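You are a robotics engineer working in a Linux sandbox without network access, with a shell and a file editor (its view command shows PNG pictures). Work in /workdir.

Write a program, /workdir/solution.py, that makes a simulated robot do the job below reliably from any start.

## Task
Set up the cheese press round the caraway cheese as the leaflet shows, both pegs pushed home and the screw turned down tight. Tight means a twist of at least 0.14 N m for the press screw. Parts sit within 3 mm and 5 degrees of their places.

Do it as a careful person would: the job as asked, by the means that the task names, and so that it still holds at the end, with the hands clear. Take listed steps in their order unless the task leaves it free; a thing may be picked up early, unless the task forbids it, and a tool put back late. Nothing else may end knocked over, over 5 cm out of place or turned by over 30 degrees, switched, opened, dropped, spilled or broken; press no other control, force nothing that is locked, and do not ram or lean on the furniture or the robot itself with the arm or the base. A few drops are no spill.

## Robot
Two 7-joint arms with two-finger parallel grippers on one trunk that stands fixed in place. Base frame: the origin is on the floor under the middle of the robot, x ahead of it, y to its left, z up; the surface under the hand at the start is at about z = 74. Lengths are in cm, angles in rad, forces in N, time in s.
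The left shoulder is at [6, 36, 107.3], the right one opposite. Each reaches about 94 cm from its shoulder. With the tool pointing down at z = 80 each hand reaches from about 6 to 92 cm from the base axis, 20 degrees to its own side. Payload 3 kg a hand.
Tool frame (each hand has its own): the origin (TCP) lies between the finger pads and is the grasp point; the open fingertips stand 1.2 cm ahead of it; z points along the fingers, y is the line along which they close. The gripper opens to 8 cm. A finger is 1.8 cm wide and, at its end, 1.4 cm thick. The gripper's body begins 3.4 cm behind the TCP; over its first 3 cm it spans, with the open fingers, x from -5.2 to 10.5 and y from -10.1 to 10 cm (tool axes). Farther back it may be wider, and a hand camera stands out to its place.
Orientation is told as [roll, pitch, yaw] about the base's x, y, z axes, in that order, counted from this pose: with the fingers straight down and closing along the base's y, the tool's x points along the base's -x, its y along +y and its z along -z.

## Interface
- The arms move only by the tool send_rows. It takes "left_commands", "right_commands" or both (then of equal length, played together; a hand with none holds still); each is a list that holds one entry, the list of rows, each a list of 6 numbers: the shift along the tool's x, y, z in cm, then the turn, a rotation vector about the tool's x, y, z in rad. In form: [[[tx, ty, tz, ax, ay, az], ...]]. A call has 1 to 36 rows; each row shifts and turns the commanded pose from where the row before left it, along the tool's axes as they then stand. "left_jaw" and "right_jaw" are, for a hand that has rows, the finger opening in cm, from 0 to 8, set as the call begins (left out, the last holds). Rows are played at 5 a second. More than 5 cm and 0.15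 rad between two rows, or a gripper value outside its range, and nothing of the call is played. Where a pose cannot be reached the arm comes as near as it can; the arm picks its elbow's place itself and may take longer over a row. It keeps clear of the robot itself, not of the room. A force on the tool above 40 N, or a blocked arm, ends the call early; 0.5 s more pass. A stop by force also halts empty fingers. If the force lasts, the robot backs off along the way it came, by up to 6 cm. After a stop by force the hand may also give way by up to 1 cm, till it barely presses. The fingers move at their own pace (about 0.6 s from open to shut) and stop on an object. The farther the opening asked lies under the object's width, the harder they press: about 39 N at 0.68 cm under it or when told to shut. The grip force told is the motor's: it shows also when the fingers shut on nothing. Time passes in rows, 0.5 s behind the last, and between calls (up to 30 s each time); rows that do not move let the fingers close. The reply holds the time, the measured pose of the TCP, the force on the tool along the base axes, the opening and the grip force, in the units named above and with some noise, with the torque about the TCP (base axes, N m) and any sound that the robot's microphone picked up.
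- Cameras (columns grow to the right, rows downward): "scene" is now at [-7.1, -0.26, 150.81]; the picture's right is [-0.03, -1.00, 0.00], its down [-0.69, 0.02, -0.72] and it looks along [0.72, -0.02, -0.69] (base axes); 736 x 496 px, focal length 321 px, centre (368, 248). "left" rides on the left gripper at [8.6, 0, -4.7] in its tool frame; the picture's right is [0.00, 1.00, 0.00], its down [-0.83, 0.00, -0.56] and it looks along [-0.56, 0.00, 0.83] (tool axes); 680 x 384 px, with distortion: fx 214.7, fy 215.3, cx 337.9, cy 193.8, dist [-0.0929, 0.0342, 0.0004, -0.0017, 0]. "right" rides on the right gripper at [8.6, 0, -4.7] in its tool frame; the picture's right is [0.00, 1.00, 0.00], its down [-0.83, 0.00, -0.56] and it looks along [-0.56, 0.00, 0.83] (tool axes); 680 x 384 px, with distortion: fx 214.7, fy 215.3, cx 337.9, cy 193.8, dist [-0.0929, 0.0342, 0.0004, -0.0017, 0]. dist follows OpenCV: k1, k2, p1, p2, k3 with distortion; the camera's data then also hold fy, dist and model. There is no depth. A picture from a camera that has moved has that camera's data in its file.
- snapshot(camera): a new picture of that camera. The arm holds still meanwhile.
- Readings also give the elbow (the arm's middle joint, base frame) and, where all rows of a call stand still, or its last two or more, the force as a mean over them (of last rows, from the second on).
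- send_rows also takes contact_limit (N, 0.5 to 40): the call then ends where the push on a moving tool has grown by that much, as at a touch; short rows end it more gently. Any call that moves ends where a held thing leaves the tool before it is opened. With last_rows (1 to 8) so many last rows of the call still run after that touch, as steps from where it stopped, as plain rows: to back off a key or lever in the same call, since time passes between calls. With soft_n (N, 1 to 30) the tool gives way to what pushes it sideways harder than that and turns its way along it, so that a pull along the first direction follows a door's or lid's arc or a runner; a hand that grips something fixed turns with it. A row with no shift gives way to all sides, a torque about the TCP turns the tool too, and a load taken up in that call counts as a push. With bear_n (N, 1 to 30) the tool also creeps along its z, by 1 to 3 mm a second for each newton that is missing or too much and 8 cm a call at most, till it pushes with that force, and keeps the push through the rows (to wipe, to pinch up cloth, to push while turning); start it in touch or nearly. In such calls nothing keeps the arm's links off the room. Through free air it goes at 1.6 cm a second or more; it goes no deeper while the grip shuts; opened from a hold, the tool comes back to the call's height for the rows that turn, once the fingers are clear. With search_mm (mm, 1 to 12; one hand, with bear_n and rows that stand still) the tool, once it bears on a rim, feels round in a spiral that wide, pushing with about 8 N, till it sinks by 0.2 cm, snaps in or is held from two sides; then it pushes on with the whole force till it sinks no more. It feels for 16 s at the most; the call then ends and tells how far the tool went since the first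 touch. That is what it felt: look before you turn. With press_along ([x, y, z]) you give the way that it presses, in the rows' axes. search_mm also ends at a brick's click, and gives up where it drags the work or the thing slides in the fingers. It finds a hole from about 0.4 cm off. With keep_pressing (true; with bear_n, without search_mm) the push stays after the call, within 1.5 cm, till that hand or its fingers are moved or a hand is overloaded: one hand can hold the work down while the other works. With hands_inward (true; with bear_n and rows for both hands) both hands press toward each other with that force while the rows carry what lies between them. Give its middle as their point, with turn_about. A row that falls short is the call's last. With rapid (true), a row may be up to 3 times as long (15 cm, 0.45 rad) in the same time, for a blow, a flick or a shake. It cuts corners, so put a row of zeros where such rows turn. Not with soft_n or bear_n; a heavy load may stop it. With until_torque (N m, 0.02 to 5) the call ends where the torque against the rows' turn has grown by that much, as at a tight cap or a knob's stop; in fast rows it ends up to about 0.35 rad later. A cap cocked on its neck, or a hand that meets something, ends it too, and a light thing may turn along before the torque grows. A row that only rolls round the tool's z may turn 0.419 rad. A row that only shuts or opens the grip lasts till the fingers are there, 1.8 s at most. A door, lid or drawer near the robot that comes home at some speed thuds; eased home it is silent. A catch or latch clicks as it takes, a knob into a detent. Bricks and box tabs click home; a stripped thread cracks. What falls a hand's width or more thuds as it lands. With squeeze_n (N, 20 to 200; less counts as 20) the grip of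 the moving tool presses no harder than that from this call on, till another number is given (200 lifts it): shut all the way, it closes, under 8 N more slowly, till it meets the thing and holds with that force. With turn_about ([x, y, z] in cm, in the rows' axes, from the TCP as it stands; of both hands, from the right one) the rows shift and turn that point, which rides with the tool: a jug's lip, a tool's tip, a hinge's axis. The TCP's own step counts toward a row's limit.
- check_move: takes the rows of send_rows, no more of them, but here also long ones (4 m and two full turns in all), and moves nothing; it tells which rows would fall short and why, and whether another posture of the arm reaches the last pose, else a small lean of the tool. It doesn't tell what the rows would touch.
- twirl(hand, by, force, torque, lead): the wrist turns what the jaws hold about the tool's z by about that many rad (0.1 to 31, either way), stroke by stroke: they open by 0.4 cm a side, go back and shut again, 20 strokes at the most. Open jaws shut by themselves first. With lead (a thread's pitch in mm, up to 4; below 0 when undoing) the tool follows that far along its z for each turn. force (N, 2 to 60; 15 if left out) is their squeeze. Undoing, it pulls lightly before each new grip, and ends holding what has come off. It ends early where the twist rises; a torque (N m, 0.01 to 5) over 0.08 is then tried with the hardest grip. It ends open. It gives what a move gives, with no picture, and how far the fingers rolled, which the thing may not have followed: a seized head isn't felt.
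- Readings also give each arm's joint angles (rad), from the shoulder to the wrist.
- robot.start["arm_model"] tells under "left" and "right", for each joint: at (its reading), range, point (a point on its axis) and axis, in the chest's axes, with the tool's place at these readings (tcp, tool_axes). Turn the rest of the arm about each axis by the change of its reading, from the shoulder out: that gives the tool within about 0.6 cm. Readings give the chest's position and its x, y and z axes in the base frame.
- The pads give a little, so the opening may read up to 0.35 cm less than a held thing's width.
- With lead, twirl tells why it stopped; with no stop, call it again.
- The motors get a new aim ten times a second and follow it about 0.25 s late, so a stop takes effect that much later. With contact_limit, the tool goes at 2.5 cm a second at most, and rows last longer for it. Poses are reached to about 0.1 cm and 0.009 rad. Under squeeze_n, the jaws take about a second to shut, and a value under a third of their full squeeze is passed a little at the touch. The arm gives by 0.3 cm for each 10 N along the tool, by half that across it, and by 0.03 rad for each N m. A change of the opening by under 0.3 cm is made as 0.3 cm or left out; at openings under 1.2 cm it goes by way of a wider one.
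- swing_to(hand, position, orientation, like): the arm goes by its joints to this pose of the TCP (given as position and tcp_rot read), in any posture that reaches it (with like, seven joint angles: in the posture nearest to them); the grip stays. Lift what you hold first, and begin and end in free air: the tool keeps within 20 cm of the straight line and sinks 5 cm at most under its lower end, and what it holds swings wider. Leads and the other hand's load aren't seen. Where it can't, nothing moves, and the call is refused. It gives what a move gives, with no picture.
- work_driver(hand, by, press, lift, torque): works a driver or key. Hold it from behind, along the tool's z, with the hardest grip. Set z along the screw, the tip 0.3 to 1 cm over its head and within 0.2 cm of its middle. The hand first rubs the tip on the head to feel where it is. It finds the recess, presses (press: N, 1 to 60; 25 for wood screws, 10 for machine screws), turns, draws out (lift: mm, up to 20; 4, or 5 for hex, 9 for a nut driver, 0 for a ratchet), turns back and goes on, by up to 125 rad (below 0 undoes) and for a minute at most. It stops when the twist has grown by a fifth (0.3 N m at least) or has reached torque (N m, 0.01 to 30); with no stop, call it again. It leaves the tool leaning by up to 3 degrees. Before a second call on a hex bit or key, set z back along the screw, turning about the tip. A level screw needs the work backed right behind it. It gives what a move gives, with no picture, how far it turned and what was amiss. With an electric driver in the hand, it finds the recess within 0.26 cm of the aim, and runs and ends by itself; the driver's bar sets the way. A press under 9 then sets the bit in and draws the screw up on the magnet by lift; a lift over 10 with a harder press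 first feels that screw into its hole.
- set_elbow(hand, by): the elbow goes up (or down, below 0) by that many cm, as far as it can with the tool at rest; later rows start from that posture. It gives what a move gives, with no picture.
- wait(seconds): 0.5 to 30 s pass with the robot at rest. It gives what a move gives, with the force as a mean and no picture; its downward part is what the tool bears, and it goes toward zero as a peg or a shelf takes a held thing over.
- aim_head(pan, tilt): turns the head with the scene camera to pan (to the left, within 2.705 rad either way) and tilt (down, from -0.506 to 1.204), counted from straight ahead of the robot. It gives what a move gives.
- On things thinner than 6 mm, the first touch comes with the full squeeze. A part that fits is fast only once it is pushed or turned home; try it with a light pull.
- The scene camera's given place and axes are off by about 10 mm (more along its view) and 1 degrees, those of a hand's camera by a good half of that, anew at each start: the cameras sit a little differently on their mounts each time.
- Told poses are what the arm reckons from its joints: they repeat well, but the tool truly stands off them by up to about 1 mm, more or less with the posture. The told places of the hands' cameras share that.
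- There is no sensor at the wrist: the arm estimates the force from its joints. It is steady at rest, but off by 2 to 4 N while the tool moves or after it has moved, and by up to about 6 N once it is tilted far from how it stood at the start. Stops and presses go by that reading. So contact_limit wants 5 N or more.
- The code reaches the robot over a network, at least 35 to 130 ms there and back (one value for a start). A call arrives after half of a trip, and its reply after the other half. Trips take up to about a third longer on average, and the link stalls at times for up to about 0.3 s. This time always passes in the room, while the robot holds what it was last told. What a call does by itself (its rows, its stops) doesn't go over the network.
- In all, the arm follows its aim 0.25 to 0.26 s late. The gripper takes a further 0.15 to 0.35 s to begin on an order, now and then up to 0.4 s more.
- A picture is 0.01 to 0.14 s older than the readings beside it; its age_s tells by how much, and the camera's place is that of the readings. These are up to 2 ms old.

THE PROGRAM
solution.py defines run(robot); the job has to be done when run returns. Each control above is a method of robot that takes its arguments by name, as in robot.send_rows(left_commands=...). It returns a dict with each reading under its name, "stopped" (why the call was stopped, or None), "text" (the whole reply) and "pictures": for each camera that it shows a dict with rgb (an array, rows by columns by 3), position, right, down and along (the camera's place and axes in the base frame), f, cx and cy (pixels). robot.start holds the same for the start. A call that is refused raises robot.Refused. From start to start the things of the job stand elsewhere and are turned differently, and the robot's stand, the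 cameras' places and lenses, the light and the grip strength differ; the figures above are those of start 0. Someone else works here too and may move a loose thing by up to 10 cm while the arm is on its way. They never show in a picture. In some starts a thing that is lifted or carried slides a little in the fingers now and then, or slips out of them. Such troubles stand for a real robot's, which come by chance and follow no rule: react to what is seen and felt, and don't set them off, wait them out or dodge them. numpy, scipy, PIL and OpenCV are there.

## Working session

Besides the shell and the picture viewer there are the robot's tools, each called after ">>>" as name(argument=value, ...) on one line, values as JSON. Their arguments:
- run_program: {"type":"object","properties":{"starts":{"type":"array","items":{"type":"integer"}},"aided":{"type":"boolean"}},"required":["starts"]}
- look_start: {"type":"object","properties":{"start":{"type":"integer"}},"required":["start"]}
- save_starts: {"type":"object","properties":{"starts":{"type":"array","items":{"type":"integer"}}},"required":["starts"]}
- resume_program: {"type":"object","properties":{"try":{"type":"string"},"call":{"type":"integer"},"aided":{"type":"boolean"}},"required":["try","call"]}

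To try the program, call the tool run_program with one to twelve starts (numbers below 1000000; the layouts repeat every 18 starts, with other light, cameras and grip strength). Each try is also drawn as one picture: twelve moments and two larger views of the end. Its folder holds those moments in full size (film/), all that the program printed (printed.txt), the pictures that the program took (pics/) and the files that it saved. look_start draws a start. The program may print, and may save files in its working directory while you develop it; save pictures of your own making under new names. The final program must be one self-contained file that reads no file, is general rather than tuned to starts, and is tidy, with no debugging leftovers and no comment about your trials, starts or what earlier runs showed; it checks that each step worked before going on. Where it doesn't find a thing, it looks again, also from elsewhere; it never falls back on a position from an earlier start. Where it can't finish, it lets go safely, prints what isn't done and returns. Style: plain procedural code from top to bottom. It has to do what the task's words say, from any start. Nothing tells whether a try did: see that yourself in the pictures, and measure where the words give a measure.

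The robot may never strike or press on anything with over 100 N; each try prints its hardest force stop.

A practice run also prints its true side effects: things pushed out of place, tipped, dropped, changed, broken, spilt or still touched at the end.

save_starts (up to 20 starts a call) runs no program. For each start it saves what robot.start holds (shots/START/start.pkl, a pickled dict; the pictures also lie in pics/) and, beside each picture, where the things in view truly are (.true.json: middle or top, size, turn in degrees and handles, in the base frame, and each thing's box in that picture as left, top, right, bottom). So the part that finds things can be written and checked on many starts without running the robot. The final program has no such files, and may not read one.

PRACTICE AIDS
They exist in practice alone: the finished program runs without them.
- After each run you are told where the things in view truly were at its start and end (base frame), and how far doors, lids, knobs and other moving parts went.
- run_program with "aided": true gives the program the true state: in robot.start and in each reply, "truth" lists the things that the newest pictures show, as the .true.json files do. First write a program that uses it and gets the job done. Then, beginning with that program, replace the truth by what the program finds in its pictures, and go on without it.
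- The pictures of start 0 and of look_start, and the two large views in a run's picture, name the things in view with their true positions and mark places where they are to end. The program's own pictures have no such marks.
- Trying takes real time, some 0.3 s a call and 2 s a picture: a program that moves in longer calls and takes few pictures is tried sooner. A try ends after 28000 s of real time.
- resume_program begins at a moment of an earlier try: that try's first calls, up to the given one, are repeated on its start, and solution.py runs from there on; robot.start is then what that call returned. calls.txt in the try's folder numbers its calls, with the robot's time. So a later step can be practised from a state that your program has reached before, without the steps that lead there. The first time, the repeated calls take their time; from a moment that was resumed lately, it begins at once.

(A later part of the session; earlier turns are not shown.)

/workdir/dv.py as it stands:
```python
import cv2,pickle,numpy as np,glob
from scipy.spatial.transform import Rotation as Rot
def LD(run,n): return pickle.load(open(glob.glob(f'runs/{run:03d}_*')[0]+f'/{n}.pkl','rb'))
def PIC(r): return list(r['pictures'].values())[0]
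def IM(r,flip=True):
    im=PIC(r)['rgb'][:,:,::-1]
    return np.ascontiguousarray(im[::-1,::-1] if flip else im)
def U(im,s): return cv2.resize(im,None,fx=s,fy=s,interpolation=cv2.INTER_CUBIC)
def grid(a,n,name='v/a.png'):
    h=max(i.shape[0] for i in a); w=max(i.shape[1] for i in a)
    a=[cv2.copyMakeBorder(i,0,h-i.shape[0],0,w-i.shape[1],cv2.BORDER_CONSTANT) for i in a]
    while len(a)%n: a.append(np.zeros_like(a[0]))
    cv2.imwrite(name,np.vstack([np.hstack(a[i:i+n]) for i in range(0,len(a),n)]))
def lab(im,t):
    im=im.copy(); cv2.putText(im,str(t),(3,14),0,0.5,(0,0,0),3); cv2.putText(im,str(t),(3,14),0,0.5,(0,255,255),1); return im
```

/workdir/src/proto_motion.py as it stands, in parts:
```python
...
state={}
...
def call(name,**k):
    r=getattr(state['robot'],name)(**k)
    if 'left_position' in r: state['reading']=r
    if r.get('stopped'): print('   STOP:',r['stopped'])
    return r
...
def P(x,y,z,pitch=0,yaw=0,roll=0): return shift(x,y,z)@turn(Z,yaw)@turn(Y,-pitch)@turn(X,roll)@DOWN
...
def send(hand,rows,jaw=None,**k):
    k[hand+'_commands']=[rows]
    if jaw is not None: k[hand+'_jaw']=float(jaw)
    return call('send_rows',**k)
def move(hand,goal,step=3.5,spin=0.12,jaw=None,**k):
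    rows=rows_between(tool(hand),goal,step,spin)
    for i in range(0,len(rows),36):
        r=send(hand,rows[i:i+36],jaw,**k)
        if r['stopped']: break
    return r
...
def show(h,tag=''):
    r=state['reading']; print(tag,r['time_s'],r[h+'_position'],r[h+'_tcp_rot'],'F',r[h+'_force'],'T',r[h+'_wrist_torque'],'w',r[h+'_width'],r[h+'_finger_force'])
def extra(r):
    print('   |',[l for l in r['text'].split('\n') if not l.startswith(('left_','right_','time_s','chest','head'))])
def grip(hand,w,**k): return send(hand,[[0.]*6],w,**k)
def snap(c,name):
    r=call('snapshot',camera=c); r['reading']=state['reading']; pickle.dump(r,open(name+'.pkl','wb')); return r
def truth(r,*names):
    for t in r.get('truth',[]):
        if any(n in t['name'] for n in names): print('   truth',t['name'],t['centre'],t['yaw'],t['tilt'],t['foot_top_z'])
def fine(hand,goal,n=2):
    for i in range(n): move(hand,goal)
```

>>> run_program(starts=[12], aided=true)

```text
start 12: the program ran to its end; ended at 104 s after 83 calls; force stops 1, the hardest at 49 N; side effects: none; picture: runs/006_start12/film.png
truly, at the start (base frame, cm): whey cup middle [65.0, -28.0, 76.7], turned -90.0 degrees; drain board middle [56.4, 24.5, 76.6], turned -90.0 degrees; press post middle [73.0, -15.5, 81.7], turned -90.0 degrees; press post middle [73.0, -22.0, 81.7], turned -90.0 degrees; caraway cheese middle [65.0, -18.0, 76.9], turned -90.0 degrees; pressing board middle [73.5, 24.5, 76.6], turned -90.0 degrees; press crossbar middle [66.0, 24.5, 76.9], turned -90.0 degrees; press peg middle [55.5, -16.0, 76.8], turned -90.0 degrees; press peg middle [55.5, -23.0, 76.8], turned -90.0 degrees; press screw middle [73.0, -29.0, 77.8], turned 0.0 degrees; cheese press base middle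 [61.9, 1.0, 78.2], turned -90.0 degrees; dark work board middle [64.0, 1.0, 75.9], turned -90.0 degrees; cheese press leaflet middle [90.3, -9.1, 87.3], turned -92.0 degrees
truly, at the end (base frame, cm): whey cup middle [65.0, -28.0, 76.7], turned -90.0 degrees; drain board middle [63.9, 0.9, 81.0], turned -90.0 degrees; press post middle [65.1, 9.0, 84.3], turned -90.0 degrees; press post middle [65.0, -7.0, 84.3], turned -90.0 degrees; caraway cheese middle [65.0, -17.9, 76.9], turned -90.0 degrees; pressing board middle [73.5, 24.5, 76.6], turned -90.0 degrees; press crossbar middle [66.0, 24.5, 76.9], turned -90.0 degrees; press peg middle [55.5, -16.0, 76.8], turned -90.0 degrees; press peg middle [55.5, -23.0, 76.8], turned -90.0 degrees; press screw middle [73.0, -29.0, 77.8], turned 0.0 degrees; cheese press base middle [61.9, 1.0, 78.2], turned -90.0 degrees; dark work board middle [64.0, 1.0, 75.9], turned -90.0 degrees; cheese press leaflet middle [90.3, -9.1, 87.3], turned -92.0 degrees; work kitchen light switch middle [90.1, 51.0, 110.0], turned to 14.0 degrees (shut 0.0, open 14.0)
truly, parts that move: work kitchen light switch turns from 0 (shut) to 14 (open) degrees: 14 at the start, 14 to 14 on the way, 14 at the end
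ped in row 15 (right hand): the force on the tool changed by as much as was asked; the commanded pose now lies on the row's line, as far along as the tool got
post down 75.1 [65.05, 8.96, 88.95] [-0.002, -0.601, -0.002] F [0.1, 0.5, -1.2] T [-0.13, -0.19, 0.34] w 1.8 19.4
   | ["right joints allow a turn about the tool's z of: [1.745, -5.236]", 'stops so far: 1, the hardest at 49 N', "stopped in row 15 (right hand): the force on the tool changed by as much as was asked; the commanded pose now lies on the row's line, as far along as the tool got"]
press 77.3 [65.02, 9.0, 88.93] [0.004, -0.606, -0.005] F [-2.2, -2.6, 15.1] T [-0.23, -0.1, 0.51] w 1.8 19.4
   | ["right joints allow a turn about the tool's z of: [1.745, -5.236]", 'stops so far: 1, the hardest at 49 N']
   truth press post [65.1, 9.0, 84.3] -90.0 0 [77.9, 90.7]
   truth press post [73.0, -22.0, 81.7] -90.0 0 [75.3, 88.1]
   truth cheese press base [61.9, 1.0, 78.2] -90.0 0 [75.2, 81.2]
post grip 88.4 [73.0, -22.0, 86.34] [-0.005, -0.6, 0.002] F [0.3, 0.4, -0.6] T [-0.09, 0.02, 0.12] w 1.8 19.1
lift 89.8 [72.99, -22.05, 90.03] [0.004, -0.6, -0.004] F [0.2, 1.2, -1.8] T [-0.2, -0.34, 0.15] w 1.8 19.1
   truth press post [65.1, 9.0, 84.3] -90.0 0 [77.9, 90.7]
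   truth press post [73.0, -22.0, 90.3] -89.0 0 [83.9, 96.7]
hover 94.9 [65.04, -7.03, 92.18] [-0.003, -0.601, 0.002] F [0.7, -0.1, -1.1] T [-0.25, -0.25, 0.3] w 1.8 18.7
   truth press post [65.1, 9.0, 84.3] -90.0 0 [77.9, 90.7]
   truth press post [65.0, -7.0, 87.5] -90.0 0 [81.1, 93.9]
   STOP: stopped in row 15 (right hand): the force on the tool changed by as much as was asked; the commanded pose now lies on the row's line, as far along as the tool got
post down 98.9 [65.04, -7.01, 88.92] [0.0, -0.599, 0.0] F [-0.2, 0.7, -1.1] T [-0.18, -0.3, 0.22] w 1.8 19.3
   | ["right joints allow a turn about the tool's z of: [2.269, -5.236]", 'stops so far: 1, the hardest at 49 N', "stopped in row 15 (right hand): the force on the tool changed by as much as was asked; the commanded pose now lies on the row's line, as far along as the tool got"]
press 101.2 [65.04, -6.99, 88.91] [0.004, -0.602, -0.003] F [1.1, -0.5, 12.3] T [-0.34, -0.42, 0.23] w 1.8 19.3
   | ["right joints allow a turn about the tool's z of: [2.269, -5.236]", 'stops so far: 1, the hardest at 49 N']
   truth press post [65.1, 9.0, 84.3] -90.0 0 [77.9, 90.7]
   truth press post [65.0, -7.0, 84.3] -90.0 0 [77.9, 90.7]
   truth cheese press base [61.9, 1.0, 78.2] -90.0 0 [75.2, 81.2]
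```

```bash
cd /workdir; cat $(ls -d runs/*/ | tail -1)printed.txt | cut -c1-700
```

```text
[0.01, 0.01, 0.07, 0.0, 0.0, 0.0]
wait [-0.02, 0.03, 0.03, 0.0, 0.0, 0.0]
wait [-0.02, 0.03, 0.03, 0.0, 0.0, 0.0]
[-0.02, 0.03, 0.03, 0.0, 0.0, 0.0]
[0.08, -0.04, -0.09, 0.0, 0.0, 0.0]
[-0.04, -0.02, 0.03, 0.0, 0.0, 0.0]
[-0.04, -0.02, 0.02, 0.0, 0.0, 0.0]
step 0.03 [-0.04, -0.02, 0.02, 0.0, 0.0, 0.0]
step 0.03 [-0.04, -0.02, 0.02, 0.0, 0.0, 0.0]
step 0.03 [-0.03, -0.02, 0.03, 0.0, 0.0, 0.0]
step -0.03 [-0.03, -0.02, 0.03, 0.0, 0.0, 0.0]
step -0.03 [-0.03, -0.02, 0.03, 0.0, 0.0, 0.0]
step -0.03 [-0.04, -0.02, 0.02, 0.0, 0.0, 0.0]
{'stopped': None, 'text': 'right hand would fall short: row 1 (row 1: the arm is stretched; short by 17.6 cm and 0.0 rad; no clear posture reaches the last pose from here)', 'right hand would fall short': 'row 1 (row 1: the arm is stretched; short by 17.6 cm and 0.0 rad; no clear posture reaches the last pose from here)', 'truth': [{'name': 'whey cup', 'centre': [65.0, -28.0, 76.7], 'size': [5.0, 5.0, 3.0], 'yaw': -90.0, 'tilt': 0, 'foot_top_z': [75.2, 78.2]}, {'name': 'drain board', 'centre': [56.4, 24.5, 76.6], 'size': [12.4, 7.9, 1.2], 'yaw': -90.0, 'tilt': 0, 'foot_top_z': [76.0, 77.2]}, {'name': 'press post', 'centre': [73.0, -15.5, 81.7], 'size': [2.4, 2.4, 12.8], 'yaw': -90.0, 'tilt':
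   STOP: stopped in row 6 (right hand): the force on the tool passed its limit at 49 N (the readings are from after the stop); the commanded pose is now the measured one
[0.04, 0.0, 2.35, 0.002, 0.0, 0.0]
cup grip 20.3 [65.03, -27.98, 79.76] [0.0, 0.0, 0.0] F [0.8, -0.8, -0.7] T [-0.18, -0.03, 0.27] w 0.03 0.0
   | ["right joints allow a turn about the tool's z of: [2.618, -4.363]", 'stops so far: 1, the hardest at 49 N']
 21.7 [64.97, -27.98, 85.98] [0.0, 0.0, 0.0] F [0.6, 0.5, -1.6] T [-0.06, -0.06, -0.06] w 0.03 0.0
cup down 28.1 [58.22, 0.98, 78.6] [0.0, 0.0, 0.0] F [1.0, 1.0, -0.1] T [-0.16, -0.04, 0.25] w 0.03 0.0
   | ["right joints allow a turn about the tool's z of: [1.92, -4.887]", 'stops so far: 1, the hardest at 49 N']
   truth whey cup [65.0, -28.0, 76.7] -90.0 0 [75.2, 78.2]
   truth cheese press base [61.9, 1.0, 78.2] -90.0 0 [75.2, 81.2]
drain grip 42.5 [57.46, 26.61, 77.35] [0.0, -0.002, -1.571] F [0.9, 1.6, 0.7] T [-0.04, -0.14, -0.28] w 5.75 31.5
 48.2 [64.98, 3.15, 83.18] [0.0, 0.005, -1.571] F [0.1, 1.0, 0.0] T [-0.14, 0.05, -0.05] w 5.75 31.6
   STOP: stopped in row 7 (left hand): the force on the tool changed by as much as was asked; the commanded pose now lies on the row's line, as far along as the tool got
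drain down 50.3 [64.92, 3.05, 81.74] [0.0, -0.003, -1.571] F [0.0, 1.5, 0.2] T [-0.01, -0.09, -0.05] w 5.75 31.9
   | ["left joints allow a turn about the tool's z of: [2.967, -3.665]", 'stops so far: 1, the hardest at 49 N', "stopped in row 7 (left hand): the force on the tool changed by as much as was asked; the commanded pose now lies on the row's line, as far along as the tool got"]
   truth drain board [63.9, 0.9, 81.0] -90.0 0 [80.4, 81.6]
   truth cheese press base [61.9, 1.0, 78.2] -90.0 0 [75.2, 81.2]
post grip 63.8 [72.95, -15.51, 86.36] [0.007, -0.604, -0.002] F [0.6, 0.5, -2.0] T [-0.25, -0.35, 0.47] w 1.8 19.2
lift 65.2 [73.03, -15.47, 90.02] [-0.005, -0.595, 0.005] F [0.1, 0.4, -1.7] T [-0.04, -0.29, 0.24] w 1.8 19.5
   truth press post [72.9, -15.5, 90.3] -90.0 1 [83.9, 96.7]
   truth press post [73.0, -22.0, 81.7] -90.0 0 [75.3, 88.1]
hover 70.9 [64.94, 8.94, 92.21] [0.009, -0.598, 0.002] F [0.4, 0.5, -1.9] T [-0.12, -0.24, 0.17] w 1.8 19.1
   truth press post [65.0, 8.9, 87.6] -90.0 0 [81.2, 94.0]
   truth press post [73.0, -22.0, 81.7] -90.0 0 [75.3, 88.1]
   STOP: stopped in row 15 (right hand): the force on the tool changed by as much as was asked; the commanded pose now lies on the row's line, as far along as the tool got
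post down 75.1 [65.05, 8.96, 88.95] [-0.002, -0.601, -0.002] F [0.1, 0.5, -1.2] T [-0.13, -0.19, 0.34] w 1.8 19.4
   | ["right joints allow a turn about the tool's z of: [1.745, -5.236]", 'stops so far: 1, the hardest at 49 N', "stopped in row 15 (right hand): the force on the tool changed by as much as was asked; the commanded pose now lies on the row's line, as far along as the tool got"]
press 77.3 [65.02, 9.0, 88.93] [0.004, -0.606, -0.005] F [-2.2, -2.6, 15.1] T [-0.23, -0.1, 0.51] w 1.8 19.4
   | ["right joints allow a turn about the tool's z of: [1.745, -5.236]", 'stops so far: 1, the hardest at 49 N']
   truth press post [65.1, 9.0, 84.3] -90.0 0 [77.9, 90.7]
   truth press post [73.0, -22.0, 81.7] -90.0 0 [75.3, 88.1]
   truth cheese press base [61.9, 1.0, 78.2] -90.0 0 [75.2, 81.2]
post grip 88.4 [73.0, -22.0, 86.34] [-0.005, -0.6, 0.002] F [0.3, 0.4, -0.6] T [-0.09, 0.02, 0.12] w 1.8 19.1
lift 89.8 [72.99, -22.05, 90.03] [0.004, -0.6, -0.004] F [0.2, 1.2, -1.8] T [-0.2, -0.34, 0.15] w 1.8 19.1
   truth press post [65.1, 9.0, 84.3] -90.0 0 [77.9, 90.7]
   truth press post [73.0, -22.0, 90.3] -89.0 0 [83.9, 96.7]
hover 94.9 [65.04, -7.03, 92.18] [-0.003, -0.601, 0.002] F [0.7, -0.1, -1.1] T [-0.25, -0.25, 0.3] w 1.8 18.7
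   truth press post [65.1, 9.0, 84.3] -90.0 0 [77.9, 90.7]
   truth press post [65.0, -7.0, 87.5] -90.0 0 [81.1, 93.9]
   STOP: stopped in row 15 (right hand): the force on the tool changed by as much as was asked; the commanded pose now lies on the row's line, as far along as the tool got
post down 98.9 [65.04, -7.01, 88.92] [0.0, -0.599, 0.0] F [-0.2, 0.7, -1.1] T [-0.18, -0.3, 0.22] w 1.8 19.3
   | ["right joints allow a turn about the tool's z of: [2.269, -5.236]", 'stops so far: 1, the hardest at 49 N', "stopped in row 15 (right hand): the force on the tool changed by as much as was asked; the commanded pose now lies on the row's line, as far along as the tool got"]
press 101.2 [65.04, -6.99, 88.91] [0.004, -0.602, -0.003] F [1.1, -0.5, 12.3] T [-0.34, -0.42, 0.23] w 1.8 19.3
   | ["right joints allow a turn about the tool's z of: [2.269, -5.236]", 'stops so far: 1, the hardest at 49 N']
   truth press post [65.1, 9.0, 84.3] -90.0 0 [77.9, 90.7]
   truth press post [65.0, -7.0, 84.3] -90.0 0 [77.9, 90.7]
   truth cheese press base [61.9, 1.0, 78.2] -90.0 0 [75.2, 81.2]
```

```bash
cd /workdir; sed -i "s/if r.get('stopped'): print('   STOP:',r\['stopped'\])/if r.get('stopped'): print('   STOP:',r['stopped'][:150].split(';')[0])/; s/if not l.startswith(('left_','right_','time_s','chest','head'))/if not l.startswith(('left_','right_','time_s','chest','head','stop','left joints','right joints'))/" src/proto_motion.py
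cat src/10_geom.py src/proto_motion.py > solution.py; cat >> solution.py <<'E'
def run(robot):
    state['robot']=robot; state['reading']=robot.start
    h='right'; a=-np.pi/2
    move(h,P(60,-28,96),jaw=6.0); move(h,P(65,-28,82)); move(h,P(65,-28,77.5),0.5,contact_limit=8); r=grip(h,0,squeeze_n=20); show(h,'cup grip')
    move(h,P(65,-28,84),2); snap(h,'cup0'); move(h,P(60,-20,95)); move(h,P(55,1,95)); move(h,P(57,1,86))
    fine(h,P(58.27,1,81)); snap(h,'cup1')
    r=move(h,P(58.27,1,78.6),0.3,contact_limit=6); show(h,'cup down')
    grip(h,6); move(h,P(57.5,1,96)); truth(snap(h,'cup2'),'cup')
    pt=-0.2
    move(h,P(65,-17.2,96,pt,a),jaw=7); move(h,P(65,-17.2,83,pt,a)); snap(h,'ch0'); move(h,P(65,-17.2,77.9,pt,a),0.5,contact_limit=8); grip(h,0,squeeze_n=20); show(h,'cheese grip')
    move(h,P(65,-17.2,88,pt,a),2); truth(snap(h,'ch1'),'cheese'); move(h,P(65,-17.2,96,pt,a),2); move(h,P(65,1.7,96,pt,a)); fine(h,P(65,1.7,87,pt,a)); truth(snap(h,'ch2'),'cheese')
    r=move(h,P(65,1.7,84,pt,a),0.3,contact_limit=6); show(h,'cheese down'); snap('scene','ch_s')
    grip(h,6.5); move(h,P(65,1.7,96,pt,a)); truth(snap(h,'ch3'),'cheese','post')
    move(h,P(50,-30,100))
    h='left'
    for n,x0,z0,z1,w in (('pb',73.5,77.35,86.35,7),('cb',66,77.5,88.5,5.2)):
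        move(h,P(x0,24.5,95,0,a),jaw=w); fine(h,P(x0,24.5,81,0,a),1); move(h,P(x0,24.5,z0,0,a),0.5,contact_limit=8); r=grip(h,0,squeeze_n=200); show(h,n+' grip')
        move(h,P(x0,24.5,94,0,a),2); snap(h,n+'1'); move(h,P(65,1,94,0,a)); fine(h,P(65,1,92.8,0,a)); truth(snap(h,n+'2'),'board','bar')
        r=move(h,P(65,1,z1-0.4,0,a),0.3,contact_limit=6); show(h,n+' down')
        grip(h,w); move(h,P(65,1,97,0,a)); truth(snap(h,n+'3'),'pressing','bar')
    move(h,P(50,40,100,0,0))
    h='right'
    for k,(y0,y1) in enumerate(((-16,9),(-23,-7))):
        pt=0.3
        move(h,P(53,y0,96,pt),jaw=3); fine(h,P(53,y0,81,pt),1); snap(h,f'pe{k}0'); move(h,P(53,y0,76.9,pt),0.5,contact_limit=8); r=grip(h,0,squeeze_n=200); show(h,'peg grip')
        move(h,P(53,y0,82,pt),1); move(h,P(53,y0,95,pt)); truth(snap(h,f'pe{k}1'),'peg')
        move(h,P(55,y1,95,pt)); fine(h,P(58.4,y1,89.45,pt),3); show(h,'hover'); truth(snap(h,f'pe{k}2'),'peg')
        for x in (59,59.5,60,60.5,61,61.5,61.8,62.1,62.4):
            r=move(h,P(x,y1,89.45,pt),0.2); show(h,'in')
            if abs(r[h+'_force'][0])>22: break
        truth(snap(h,f'pe{k}3'),'peg','base','post')
        grip(h,3); move(h,P(56,y1,94,pt)); truth(snap(h,f'pe{k}4'),'peg','base','post')
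E
```

```text
(no output)
```

>>> resume_program(try="runs/006_start12", call=83, aided=true)

```text
start 12: the program ran to its end; ended at 260 s after 115 calls; force stops 1, the hardest at 49 N; side effects: none; picture: runs/007_start12/film.png
truly, at the start (base frame, cm): whey cup middle [65.0, -28.0, 76.7], turned -90.0 degrees; drain board middle [56.4, 24.5, 76.6], turned -90.0 degrees; press post middle [73.0, -15.5, 81.7], turned -90.0 degrees; press post middle [73.0, -22.0, 81.7], turned -90.0 degrees; caraway cheese middle [65.0, -18.0, 76.9], turned -90.0 degrees; pressing board middle [73.5, 24.5, 76.6], turned -90.0 degrees; press crossbar middle [66.0, 24.5, 76.9], turned -90.0 degrees; press peg middle [55.5, -16.0, 76.8], turned -90.0 degrees; press peg middle [55.5, -23.0, 76.8], turned -90.0 degrees; press screw middle [73.0, -29.0, 77.8], turned 0.0 degrees; cheese press base middle [61.9, 1.0, 78.2], turned -90.0 degrees; dark work board middle [64.0, 1.0, 75.9], turned -90.0 degrees; cheese press leaflet middle [90.3, -9.1, 87.3], turned -92.0 degrees
truly, at the end (base frame, cm): whey cup middle [57.9, 0.7, 78.7], turned -104.0 degrees; drain board middle [64.1, 0.9, 81.0], turned -90.0 degrees; press post middle [65.2, 9.0, 84.3], turned -90.0 degrees; press post middle [65.2, -7.0, 84.3], turned -90.0 degrees; caraway cheese middle [64.9, 1.1, 83.3], turned -90.0 degrees; pressing board middle [65.2, 1.0, 85.6], turned -89.0 degrees; press crossbar middle [65.2, 1.0, 87.9], turned -90.0 degrees; press peg middle [64.6, 9.0, 89.2], turned -88.0 degrees; press peg middle [64.7, -7.0, 89.2], turned -90.0 degrees; press screw middle [73.0, -29.0, 77.8], turned 0.0 degrees; cheese press base middle [62.0, 1.0, 78.2],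 turned -90.0 degrees; dark work board middle [64.0, 1.0, 75.9], turned -90.0 degrees; cheese press leaflet middle [90.3, -9.1, 87.3], turned -92.0 degrees; work kitchen light switch middle [90.1, 51.0, 110.0], turned to 14.0 degrees (shut 0.0, open 14.0)
truly, parts that move: work kitchen light switch turns from 0 (shut) to 14 (open) degrees: 14 at the start, 14 to 14 on the way, 14 at the end
89.3] -90.0 91 [88.4, 90.2]
   truth press peg [55.5, -22.9, 76.8] -91.0 91 [75.9, 77.7]
   truth cheese press base [62.0, 1.0, 78.2] -90.0 0 [75.2, 81.2]
   truth press post [65.1, 9.1, 84.3] -90.0 0 [77.9, 90.7]
   truth press post [65.1, -7.0, 84.3] -90.0 0 [77.9, 90.7]
   truth press peg [64.6, 9.0, 89.2] -88.0 90 [88.3, 90.0]
   truth press peg [55.5, -22.9, 76.8] -91.0 91 [75.9, 77.7]
   truth cheese press base [62.0, 1.0, 78.2] -90.0 0 [75.2, 81.2]
peg grip 238.9 [53.0, -22.96, 76.96] [-0.002, -0.295, 0.0] F [0.3, 1.0, 0.6] T [-0.16, -0.07, 0.21] w 1.29 31.7
   truth press peg [64.6, 9.0, 89.2] -88.0 90 [88.3, 90.0]
   truth press peg [55.4, -23.0, 94.9] -90.0 91 [94.0, 95.8]
hover 246.4 [58.4, -7.03, 89.37] [-0.003, -0.297, 0.0] F [-0.6, 1.2, -1.2] T [-0.22, -0.27, 0.14] w 1.29 31.7
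   truth press peg [64.6, 9.0, 89.2] -88.0 90 [88.3, 90.0]
   truth press peg [60.9, -7.0, 89.3] -90.0 91 [88.4, 90.1]
in 247.9 [58.99, -7.0, 89.5] [-0.002, -0.304, 0.0] F [-1.0, 0.8, -0.7] T [-0.24, -0.35, 0.17] w 1.29 31.9
in 249.1 [59.57, -7.05, 89.45] [0.005, -0.297, -0.003] F [-1.2, 1.1, -0.5] T [-0.23, -0.32, 0.07] w 1.29 31.6
in 250.3 [59.98, -6.87, 89.44] [0.004, -0.297, -0.002] F [-1.0, 1.1, -1.2] T [-0.25, -0.41, 0.14] w 1.29 31.9
in 251.5 [60.43, -7.04, 89.41] [-0.005, -0.305, 0.002] F [-0.9, 0.8, -1.6] T [-0.29, -0.32, 0.18] w 1.29 32.4
in 252.8 [61.05, -7.0, 89.51] [-0.005, -0.304, 0.0] F [0.2, 1.3, -1.6] T [-0.19, -0.17, 0.21] w 1.29 31.7
in 253.9 [61.55, -6.98, 89.49] [0.003, -0.295, -0.002] F [0.5, 1.7, -0.5] T [-0.28, -0.13, 0.2] w 1.29 31.4
in 254.9 [61.77, -7.07, 89.38] [0.003, -0.295, -0.002] F [0.6, 1.9, -0.7] T [-0.14, -0.19, 0.26] w 1.29 32.2
in 256.0 [62.1, -6.95, 89.44] [0.003, -0.303, 0.007] F [0.6, 1.0, -1.3] T [-0.31, 0.0, 0.33] w 1.29 32.2
in 257.0 [62.41, -7.0, 89.54] [-0.005, -0.303, 0.002] F [0.6, 1.3, -1.8] T [-0.07, 0.04, 0.37] w 1.29 32.2
   truth press post [65.2, 9.0, 84.3] -90.0 1 [77.9, 90.7]
   truth press post [65.2, -7.0, 84.4] -90.0 1 [77.9, 90.8]
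   truth press peg [64.8, 9.0, 89.2] -88.0 89 [88.3, 90.1]
   truth press peg [64.9, -7.0, 89.4] -90.0 91 [88.5, 90.3]
   truth cheese press base [62.0, 1.0, 78.2] -90.0 0 [75.2, 81.2]
   truth press post [65.2, 9.0, 84.3] -90.0 0 [77.9, 90.7]
   truth press post [65.2, -7.0, 84.3] -90.0 0 [77.9, 90.7]
   truth press peg [64.6, 9.0, 89.2] -88.0 90 [88.3, 90.0]
   truth press peg [64.7, -7.0, 89.2] -90.0 90 [88.3, 90.0]
   truth cheese press base [62.0, 1.0, 78.2] -90.0 0 [75.2, 81.2]
```

```bash
cd /workdir; head -52 runs/007_start12/printed.txt | cut -c1-200; python3 - <<'E'
from dv import *
grid([lab(IM(LD(7,n))[30:384,90:590],n) for n in ('cup1','ch2','ch3','pb2','cb2','pe02','pe03','pe13','pe14')],3)
E
```

```text
cup grip 112.0 [65.01, -28.03, 77.55] [-0.004, -0.002, -0.003] F [-0.4, 1.3, 0.0] T [-0.1, -0.28, 0.19] w 4.96 19.1
   STOP: stopped in row 7 (right hand): the force on the tool changed by as much as was asked
cup down 122.5 [58.58, 0.65, 79.58] [0.003, 0.002, -0.009] F [-4.1, -0.5, 2.9] T [-0.12, -0.02, 0.32] w 4.76 18.9
   truth whey cup [57.9, 0.7, 78.7] -104.0 11 [76.5, 80.8]
cheese grip 135.5 [64.96, -17.29, 77.83] [-0.005, 0.204, -1.569] F [0.4, 0.7, 0.6] T [-0.12, 0.03, 0.07] w 4.9 17.9
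   truth caraway cheese [65.0, -17.8, 87.1] -90.0 0 [85.4, 88.9]
   truth cheese press base [62.0, 1.0, 78.2] -90.0 0 [75.2, 81.2]
   truth cheese press leaflet [90.3, -9.1, 87.3] -92.0 0 [74.0, 100.5]
   truth caraway cheese [65.0, 1.1, 86.1] -90.0 1 [84.4, 87.8]
   truth cheese press base [62.0, 1.0, 78.2] -90.0 0 [75.2, 81.2]
   truth cheese press leaflet [90.3, -9.1, 87.3] -92.0 0 [74.0, 100.5]
   STOP: stopped in row 11 (right hand): the force on the tool changed by as much as was asked
cheese down 146.4 [65.02, 1.75, 84.25] [-0.005, 0.201, -1.571] F [-0.2, 1.8, 0.1] T [-0.01, -0.17, 0.34] w 4.9 17.6
   truth press post [65.1, 9.0, 84.3] -90.0 0 [77.9, 90.7]
   truth press post [65.1, -7.0, 84.3] -90.0 0 [77.9, 90.7]
   truth caraway cheese [64.9, 1.1, 83.3] -90.0 0 [81.6, 85.0]
   truth cheese press base [62.0, 1.0, 78.2] -90.0 0 [75.2, 81.2]
   truth cheese press leaflet [90.3, -9.1, 87.3] -92.0 0 [74.0, 100.5]
pb grip 162.0 [73.46, 24.44, 77.35] [0.004, 0.002, -1.574] F [0.3, 1.6, 1.8] T [-0.25, -0.1, -0.02] w 5.75 32.0
   truth drain board [64.1, 0.9, 81.0] -90.0 0 [80.4, 81.6]
   truth pressing board [65.0, 1.0, 92.0] -90.0 1 [91.3, 92.6]
   truth press crossbar [66.0, 24.5, 76.9] -90.0 0 [76.0, 77.8]
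   truth dark work board [64.0, 1.0, 75.9] -90.0 0 [74.0, 77.8]
   STOP: stopped in row 23 (left hand): the force on the tool changed by as much as was asked
pb down 173.9 [65.06, 0.96, 86.33] [0.002, 0.0, -1.571] F [0.7, 1.8, 1.6] T [-0.08, -0.1, -0.08] w 5.75 32.1
   truth pressing board [65.0, 1.0, 85.6] -90.0 0 [85.0, 86.2]
   truth press crossbar [66.0, 24.5, 76.9] -90.0 0 [76.0, 77.8]
cb grip 183.9 [66.07, 24.57, 77.45] [0.007, -0.002, -1.571] F [0.8, 2.2, 0.8] T [-0.12, 0.05, -0.07] w 3.57 31.7
   truth drain board [64.1, 0.9, 81.0] -90.0 0 [80.4, 81.6]
   truth pressing board [65.0, 1.0, 85.6] -90.0 0 [85.0, 86.2]
   truth press crossbar [65.0, 1.0, 92.2] -90.0 1 [91.2, 93.2]
   truth dark work board [64.0, 1.0, 75.9] -90.0 0 [74.0, 77.8]
cb down 194.0 [65.02, 0.99, 88.43] [0.005, -0.003, -1.573] F [-1.3, 2.0, 5.4] T [0.17, -0.1, 0.02] w 3.57 32.4
   truth pressing board [65.0, 1.0, 85.6] -90.0 0 [85.0, 86.2]
   truth press crossbar [65.0, 0.9, 87.9] -90.0 0 [87.0, 88.8]
peg grip 209.0 [53.02, -15.94, 76.94] [-0.002, -0.3, -0.005] F [1.5, 1.3, 0.1] T [-0.14, -0.08, 0.33] w 1.29 32.6
   truth press peg [55.4, -16.1, 94.8] -89.0 90 [93.9, 95.7]
   truth press peg [55.5, -22.9, 76.8] -91.0 91 [75.9, 77.7]
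hover 217.4 [58.4, 8.98, 89.42] [0.007, -0.292, -0.001] F [1.2, 0.8, -0.3] T [-0.14, -0.16, 0.24] w 1.29 32.3
   truth press peg [60.9, 9.0, 89.2] -90.0 90 [88.4, 90.1]
   truth press peg [55.5, -22.9, 76.8] -91.0 91 [75.9, 77.7]
in 218.9 [59.05, 9.04, 89.45] [0.002, -0.3, -0.007] F [0.7, 1.0, -1.1] T [-0.24, -0.07, 0.34] w 1.29 32.2
in 220.2 [59.44, 9.0, 89.44] [-0.005, -0.302, 0.004] F [0.7, 1.7, -0.8] T [-0.47, -0.12, 0.24] w 1.29 32.6
in 221.4 [60.07, 8.97, 89.49] [-0.005, -0.3, 0.003] F [1.1, 1.3, -2.4] T [-0.39, -0.23, 0.15] w 1.29 31.3
in 222.6 [60.5, 9.02, 89.44] [0.005, -0.3, 0.002] F [1.3, 0.8, -1.7] T [-0.48, -0.13, 0.35] w 1.29 31.8
in 223.9 [60.98, 8.94, 89.45] [-0.002, -0.298, -0.005] F [1.5, 0.5, -1.8] T [-0.23, 0.04, 0.3] w 1.29 31.7
in 225.1 [61.55, 9.04, 89.4] [0.006, -0.299, 0.002] F [0.0, 0.0, -1.6] T [-0.16, -0.09, 0.37] w 1.29 32.0
in 226.1 [61.81, 8.96, 89.45] [-0.005, -0.304, 0.002] F [0.5, 0.0, -2.6] T [-0.27, -0.19, 0.22] w 1.29 31.6
in 227.1 [62.04, 9.02, 89.47] [0.0, -0.299, -0.007] F [0.2, 0.8, -2.1] T [-0.2, -0.24, 0.07] w 1.29 32.1
in 228.1 [62.45, 9.06, 89.5] [0.0, -0.297, 0.001] F [0.9, 0.3, -1.2] T [-0.32, -0.17, 0.28] w 1.29 31.8
   truth press post [65.3, 9.1, 84.3] -91.0 2 [77.9, 90.8]
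   truth press post [65.1, -7.0, 84.3] -90.0 0 [77.9, 90.7]
```

View /workdir/v/a.png

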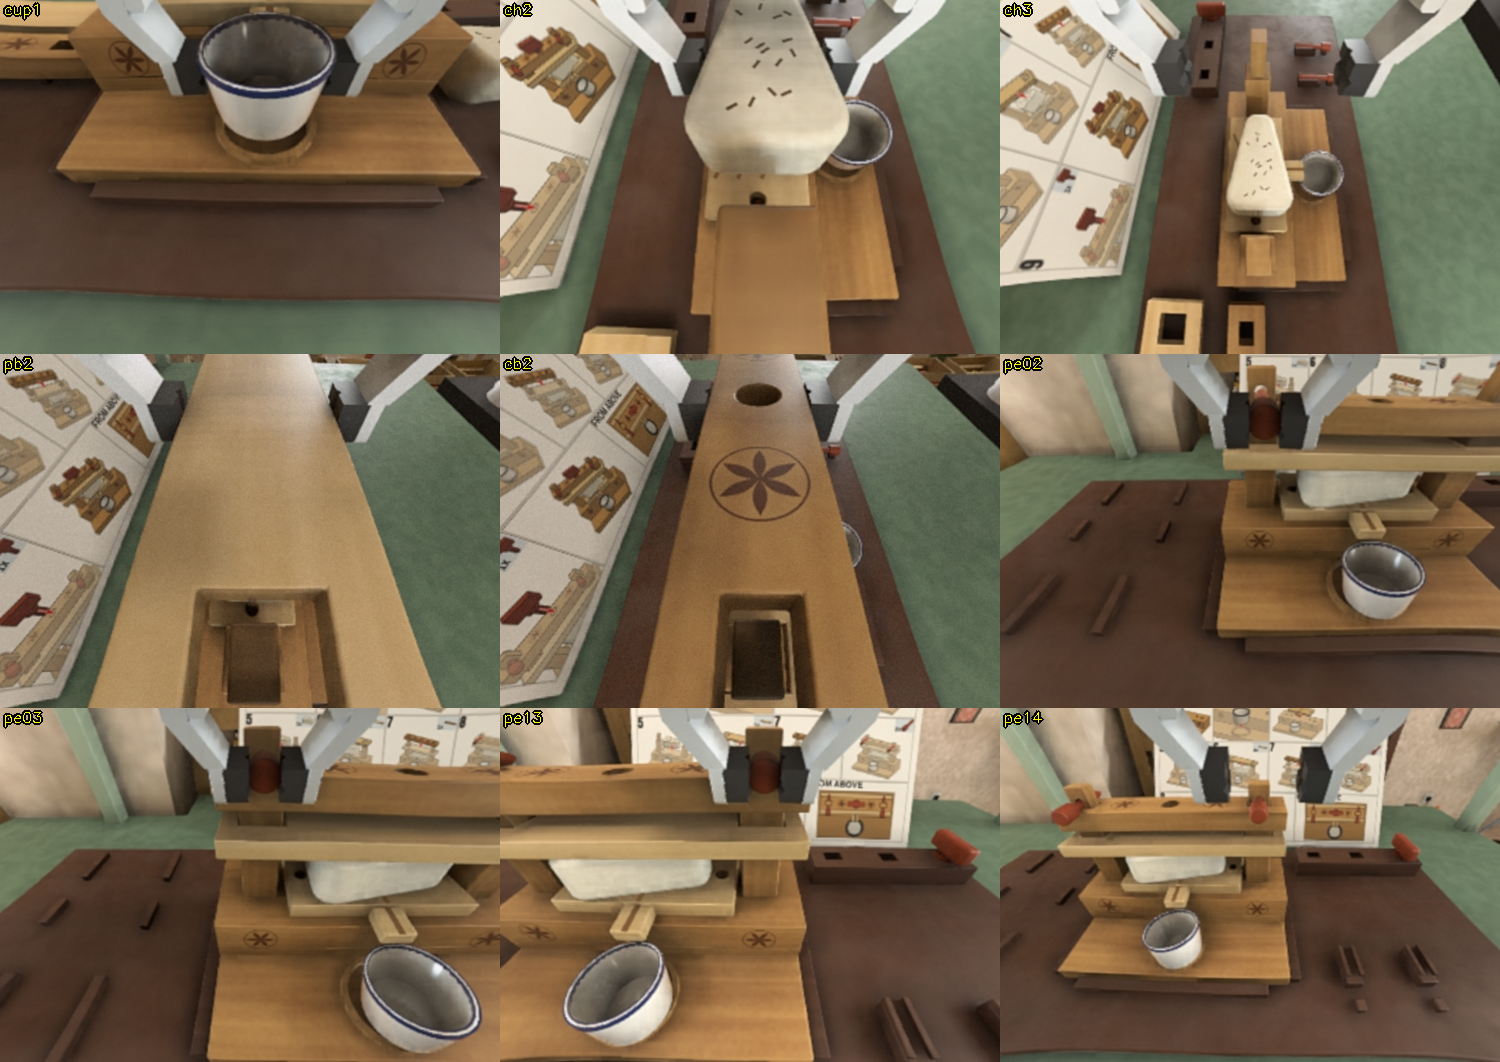

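```bash
cd /workdir; tail -2 runs/007_start12/calls.txt
cat src/10_geom.py src/proto_motion.py > solution.py; cat >> solution.py <<'E'
def run(robot):
    state['robot']=robot; state['reading']=robot.start
    h='right'
    move(h,P(60,-20,97),jaw=3.5); move(h,P(73,-29,90)); fine(h,P(73,-29,83),1); move(h,P(73,-29,79.7),0.5,contact_limit=8); r=grip(h,0,squeeze_n=200); show(h,'screw grip')
    move(h,P(73,-29,85),1); show(h); move(h,P(68,-29,97)); truth(snap(h,'sc1'),'screw')
    move(h,P(65.2,1,97)); fine(h,P(65.2,1,94.2),2); truth(snap(h,'sc2'),'screw','bar')
    move('left',P(55,22,97,0.9,-0.9)); snap('left','sc2l')
    r=move(h,P(65.2,1,90.5),0.25,contact_limit=6); show(h,'down'); extra(r); truth(snap(h,'sc3'),'screw','bar'); snap('left','sc3l')
    r=send(h,[[0.]*6]*6,bear_n=6); show(h,'bear'); extra(r)
    for i in range(4):
        r=send(h,[[0,0,0,0,0,0.15]]*3,bear_n=6,until_torque=0.15); show(h,'turn'); extra(r)
    truth(snap(h,'sc4'),'screw','bar')
    r=grip(h,6); truth(snap(h,'sc5'),'screw','bar'); snap('left','sc5l')
E
```

```text
197 259.5 s send_rows
198 259.6 s snapshot
```

>>> resume_program(try="runs/007_start12", call=198, aided=true)

```text
start 12: the program ran to its end; ended at 293 s after 26 calls; force stops 0; side effects: none; picture: runs/008_start12/film.png
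truly, at the start (base frame, cm): whey cup middle [65.0, -28.0, 76.7], turned -90.0 degrees; drain board middle [56.4, 24.5, 76.6], turned -90.0 degrees; press post middle [73.0, -15.5, 81.7], turned -90.0 degrees; press post middle [73.0, -22.0, 81.7], turned -90.0 degrees; caraway cheese middle [65.0, -18.0, 76.9], turned -90.0 degrees; pressing board middle [73.5, 24.5, 76.6], turned -90.0 degrees; press crossbar middle [66.0, 24.5, 76.9], turned -90.0 degrees; press peg middle [55.5, -16.0, 76.8], turned -90.0 degrees; press peg middle [55.5, -23.0, 76.8], turned -90.0 degrees; press screw middle [73.0, -29.0, 77.8], turned 0.0 degrees; cheese press base middle [61.9, 1.0, 78.2], turned -90.0 degrees; dark work board middle [64.0, 1.0, 75.9], turned -90.0 degrees; cheese press leaflet middle [90.3, -9.1, 87.3], turned -92.0 degrees
truly, at the end (base frame, cm): whey cup middle [57.9, 0.7, 78.7], turned -104.0 degrees; drain board middle [64.1, 0.9, 81.0], turned -90.0 degrees; press post middle [65.1, 9.0, 84.3], turned -90.0 degrees; press post middle [65.2, -7.0, 84.3], turned -90.0 degrees; caraway cheese middle [64.9, 1.1, 83.3], turned -90.0 degrees; pressing board middle [65.2, 1.0, 85.6], turned -90.0 degrees; press crossbar middle [65.2, 1.0, 87.9], turned -90.0 degrees; press peg middle [64.7, 9.0, 89.2], turned -90.0 degrees; press peg middle [64.8, -7.0, 89.2], turned -88.0 degrees; press screw middle [65.2, 1.0, 89.9], turned -84.0 degrees; cheese press base middle [62.0, 1.0, 78.2], turned -90.0 degrees; dark work board middle [64.0, 1.0, 75.9], turned -90.0 degrees; cheese press leaflet middle [90.3, -9.1, 87.3], turned -92.0 degrees
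truly, parts that move: work kitchen light switch turns from 0 (shut) to 14 (open) degrees: 14 at the start, 14 to 14 on the way, 14 at the end; hall light switch turns from 0 (shut) to 14 (open) degrees: 14 at the start, 14 to 14 on the way, 14 at the end
screw grip 268.6 [72.95, -29.09, 79.66] [-0.002, 0.004, 0.0] F [0.5, 0.5, 0.5] T [-0.18, -0.12, 0.36] w 1.39 32.2
 270.4 [72.99, -28.99, 85.0] [0.0, 0.0, 0.0] F [1.5, 1.8, -0.7] T [-0.3, -0.14, 0.18] w 1.39 32.1
   truth press screw [68.1, -29.0, 95.1] 0.0 0 [92.5, 97.7]
   truth press crossbar [65.2, 1.0, 87.9] -90.0 0 [87.0, 88.8]
   truth press screw [65.3, 1.0, 92.4] 0.0 1 [89.8, 95.0]
   STOP: stopped in row 12 (right hand): the force on the tool changed by as much as was asked
down 283.8 [65.25, 1.07, 91.85] [0.002, 0.0, 0.004] F [-0.4, 1.2, -0.7] T [-0.19, -0.31, 0.07] w 1.39 31.9
   | []
   truth press crossbar [65.3, 1.1, 87.9] -90.0 1 [87.0, 88.8]
   truth press screw [65.3, 1.1, 90.0] 0.0 1 [87.4, 92.6]
bear 285.8 [65.21, 1.08, 91.84] [0.002, -0.004, 0.005] F [-0.9, 0.3, 5.8] T [-0.25, -0.11, 0.21] w 1.39 31.6
   | []
turn 287.0 [65.23, 1.1, 91.83] [0.0, -0.003, -0.447] F [0.1, 2.5, 5.2] T [-0.13, -0.02, 0.17] w 1.39 31.9
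   | []
turn 288.2 [65.25, 1.11, 91.81] [-0.002, -0.002, -0.896] F [-0.1, 2.6, 6.6] T [-0.33, -0.12, 0.17] w 1.39 31.8
   | []
turn 289.8 [65.26, 1.11, 91.8] [0.002, -0.004, -1.344] F [-0.8, -1.0, 4.4] T [0.1, -0.07, 0.06] w 1.39 31.9
   | []
   STOP: stopped in row 3 (right hand): the torque grew by the amount asked
turn 290.9 [65.26, 1.07, 91.82] [-0.002, -0.004, -1.47] F [1.1, 0.7, 0.7] T [-0.31, 0.03, 0.24] w 1.39 32.5
   | []
   truth press crossbar [65.2, 1.0, 87.9] -90.0 0 [87.0, 88.8]
   truth press screw [65.3, 1.0, 89.9] -84.0 0 [87.3, 92.5]
   truth press crossbar [65.2, 1.0, 87.9] -90.0 0 [87.0, 88.8]
   truth press screw [65.2, 1.0, 89.9] -84.0 0 [87.3, 92.5]
```

```bash
cd /workdir; python3 - <<'E'
from dv import *
grid([lab(IM(LD(8,n))[0:354,90:590],n) for n in ('sc2','sc3','sc5','sc2l','sc3l','sc5l')],3)
E
```

```text
(no output)
```

View /workdir/v/a.png

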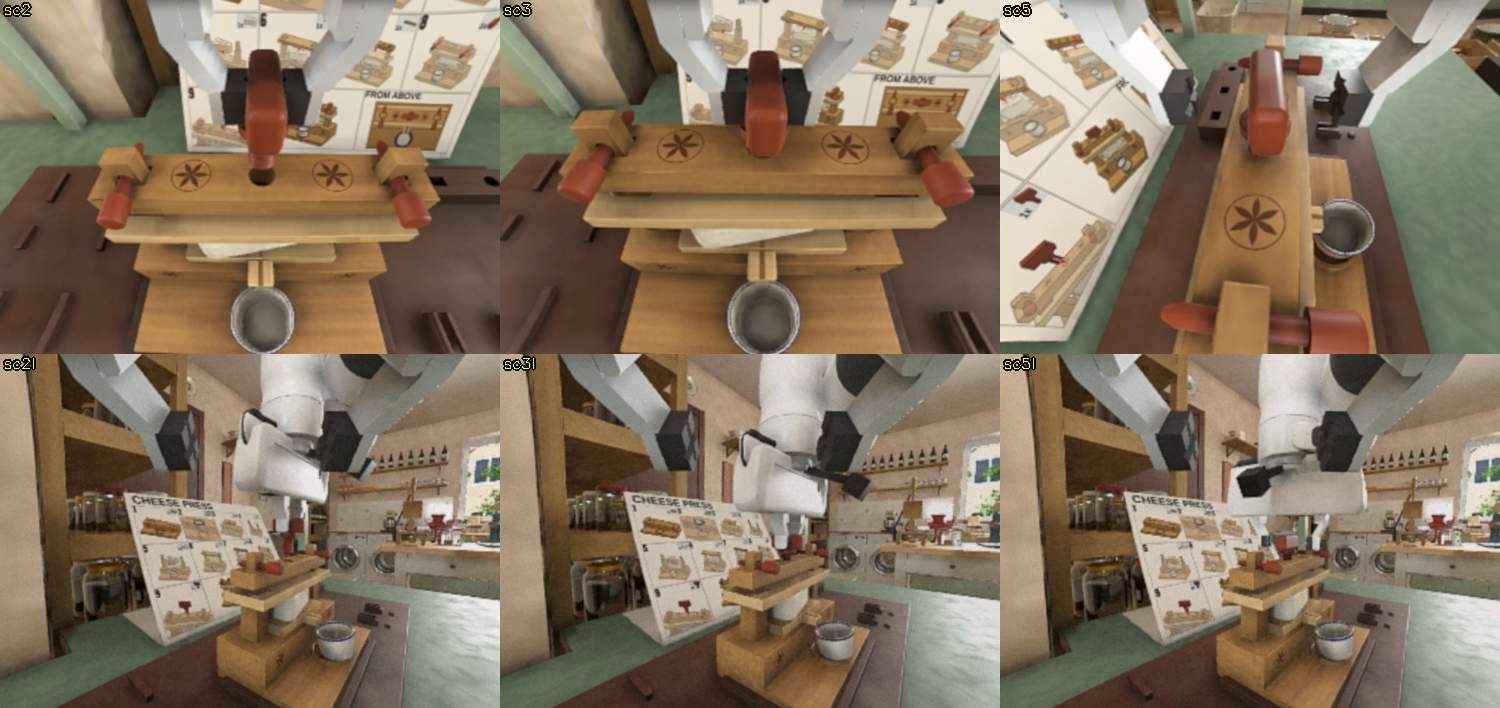

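```bash
cd /workdir; tail -1 runs/008_start12/calls.txt
cat src/10_geom.py src/proto_motion.py > solution.py; cat >> solution.py <<'E'
def run(robot):
    state['robot']=robot; state['reading']=robot.start
    h='right'; z=91.8; yaw=-1.47
    for k in range(9):
        yaw+=np.pi
        move(h,P(65.2,1,z,0,yaw-1.5),spin=0.14);move(h,P(65.2,1,z,0,yaw),spin=0.14); grip(h,0); o=[]
        for i in range(8):
            r=send(h,[[0,0,0,0,0,np.pi/32]]*4,bear_n=4); o.append((r[h+'_tcp_rot'][2],r[h+'_wrist_torque'][2],r[h+'_position'][2]))
            if 'crack' in r['text'] or 'sound' in r['text']: extra(r)
            if abs(r[h+'_wrist_torque'][2])>0.9: break
        print(k,o); yaw=r[h+'_tcp_rot'][2]; z=r[h+'_position'][2]
        if i<7: break
        grip(h,6); truth(snap(h,f'sc{k}'),'screw')
E
```

```text
224 292.6 s snapshot
```

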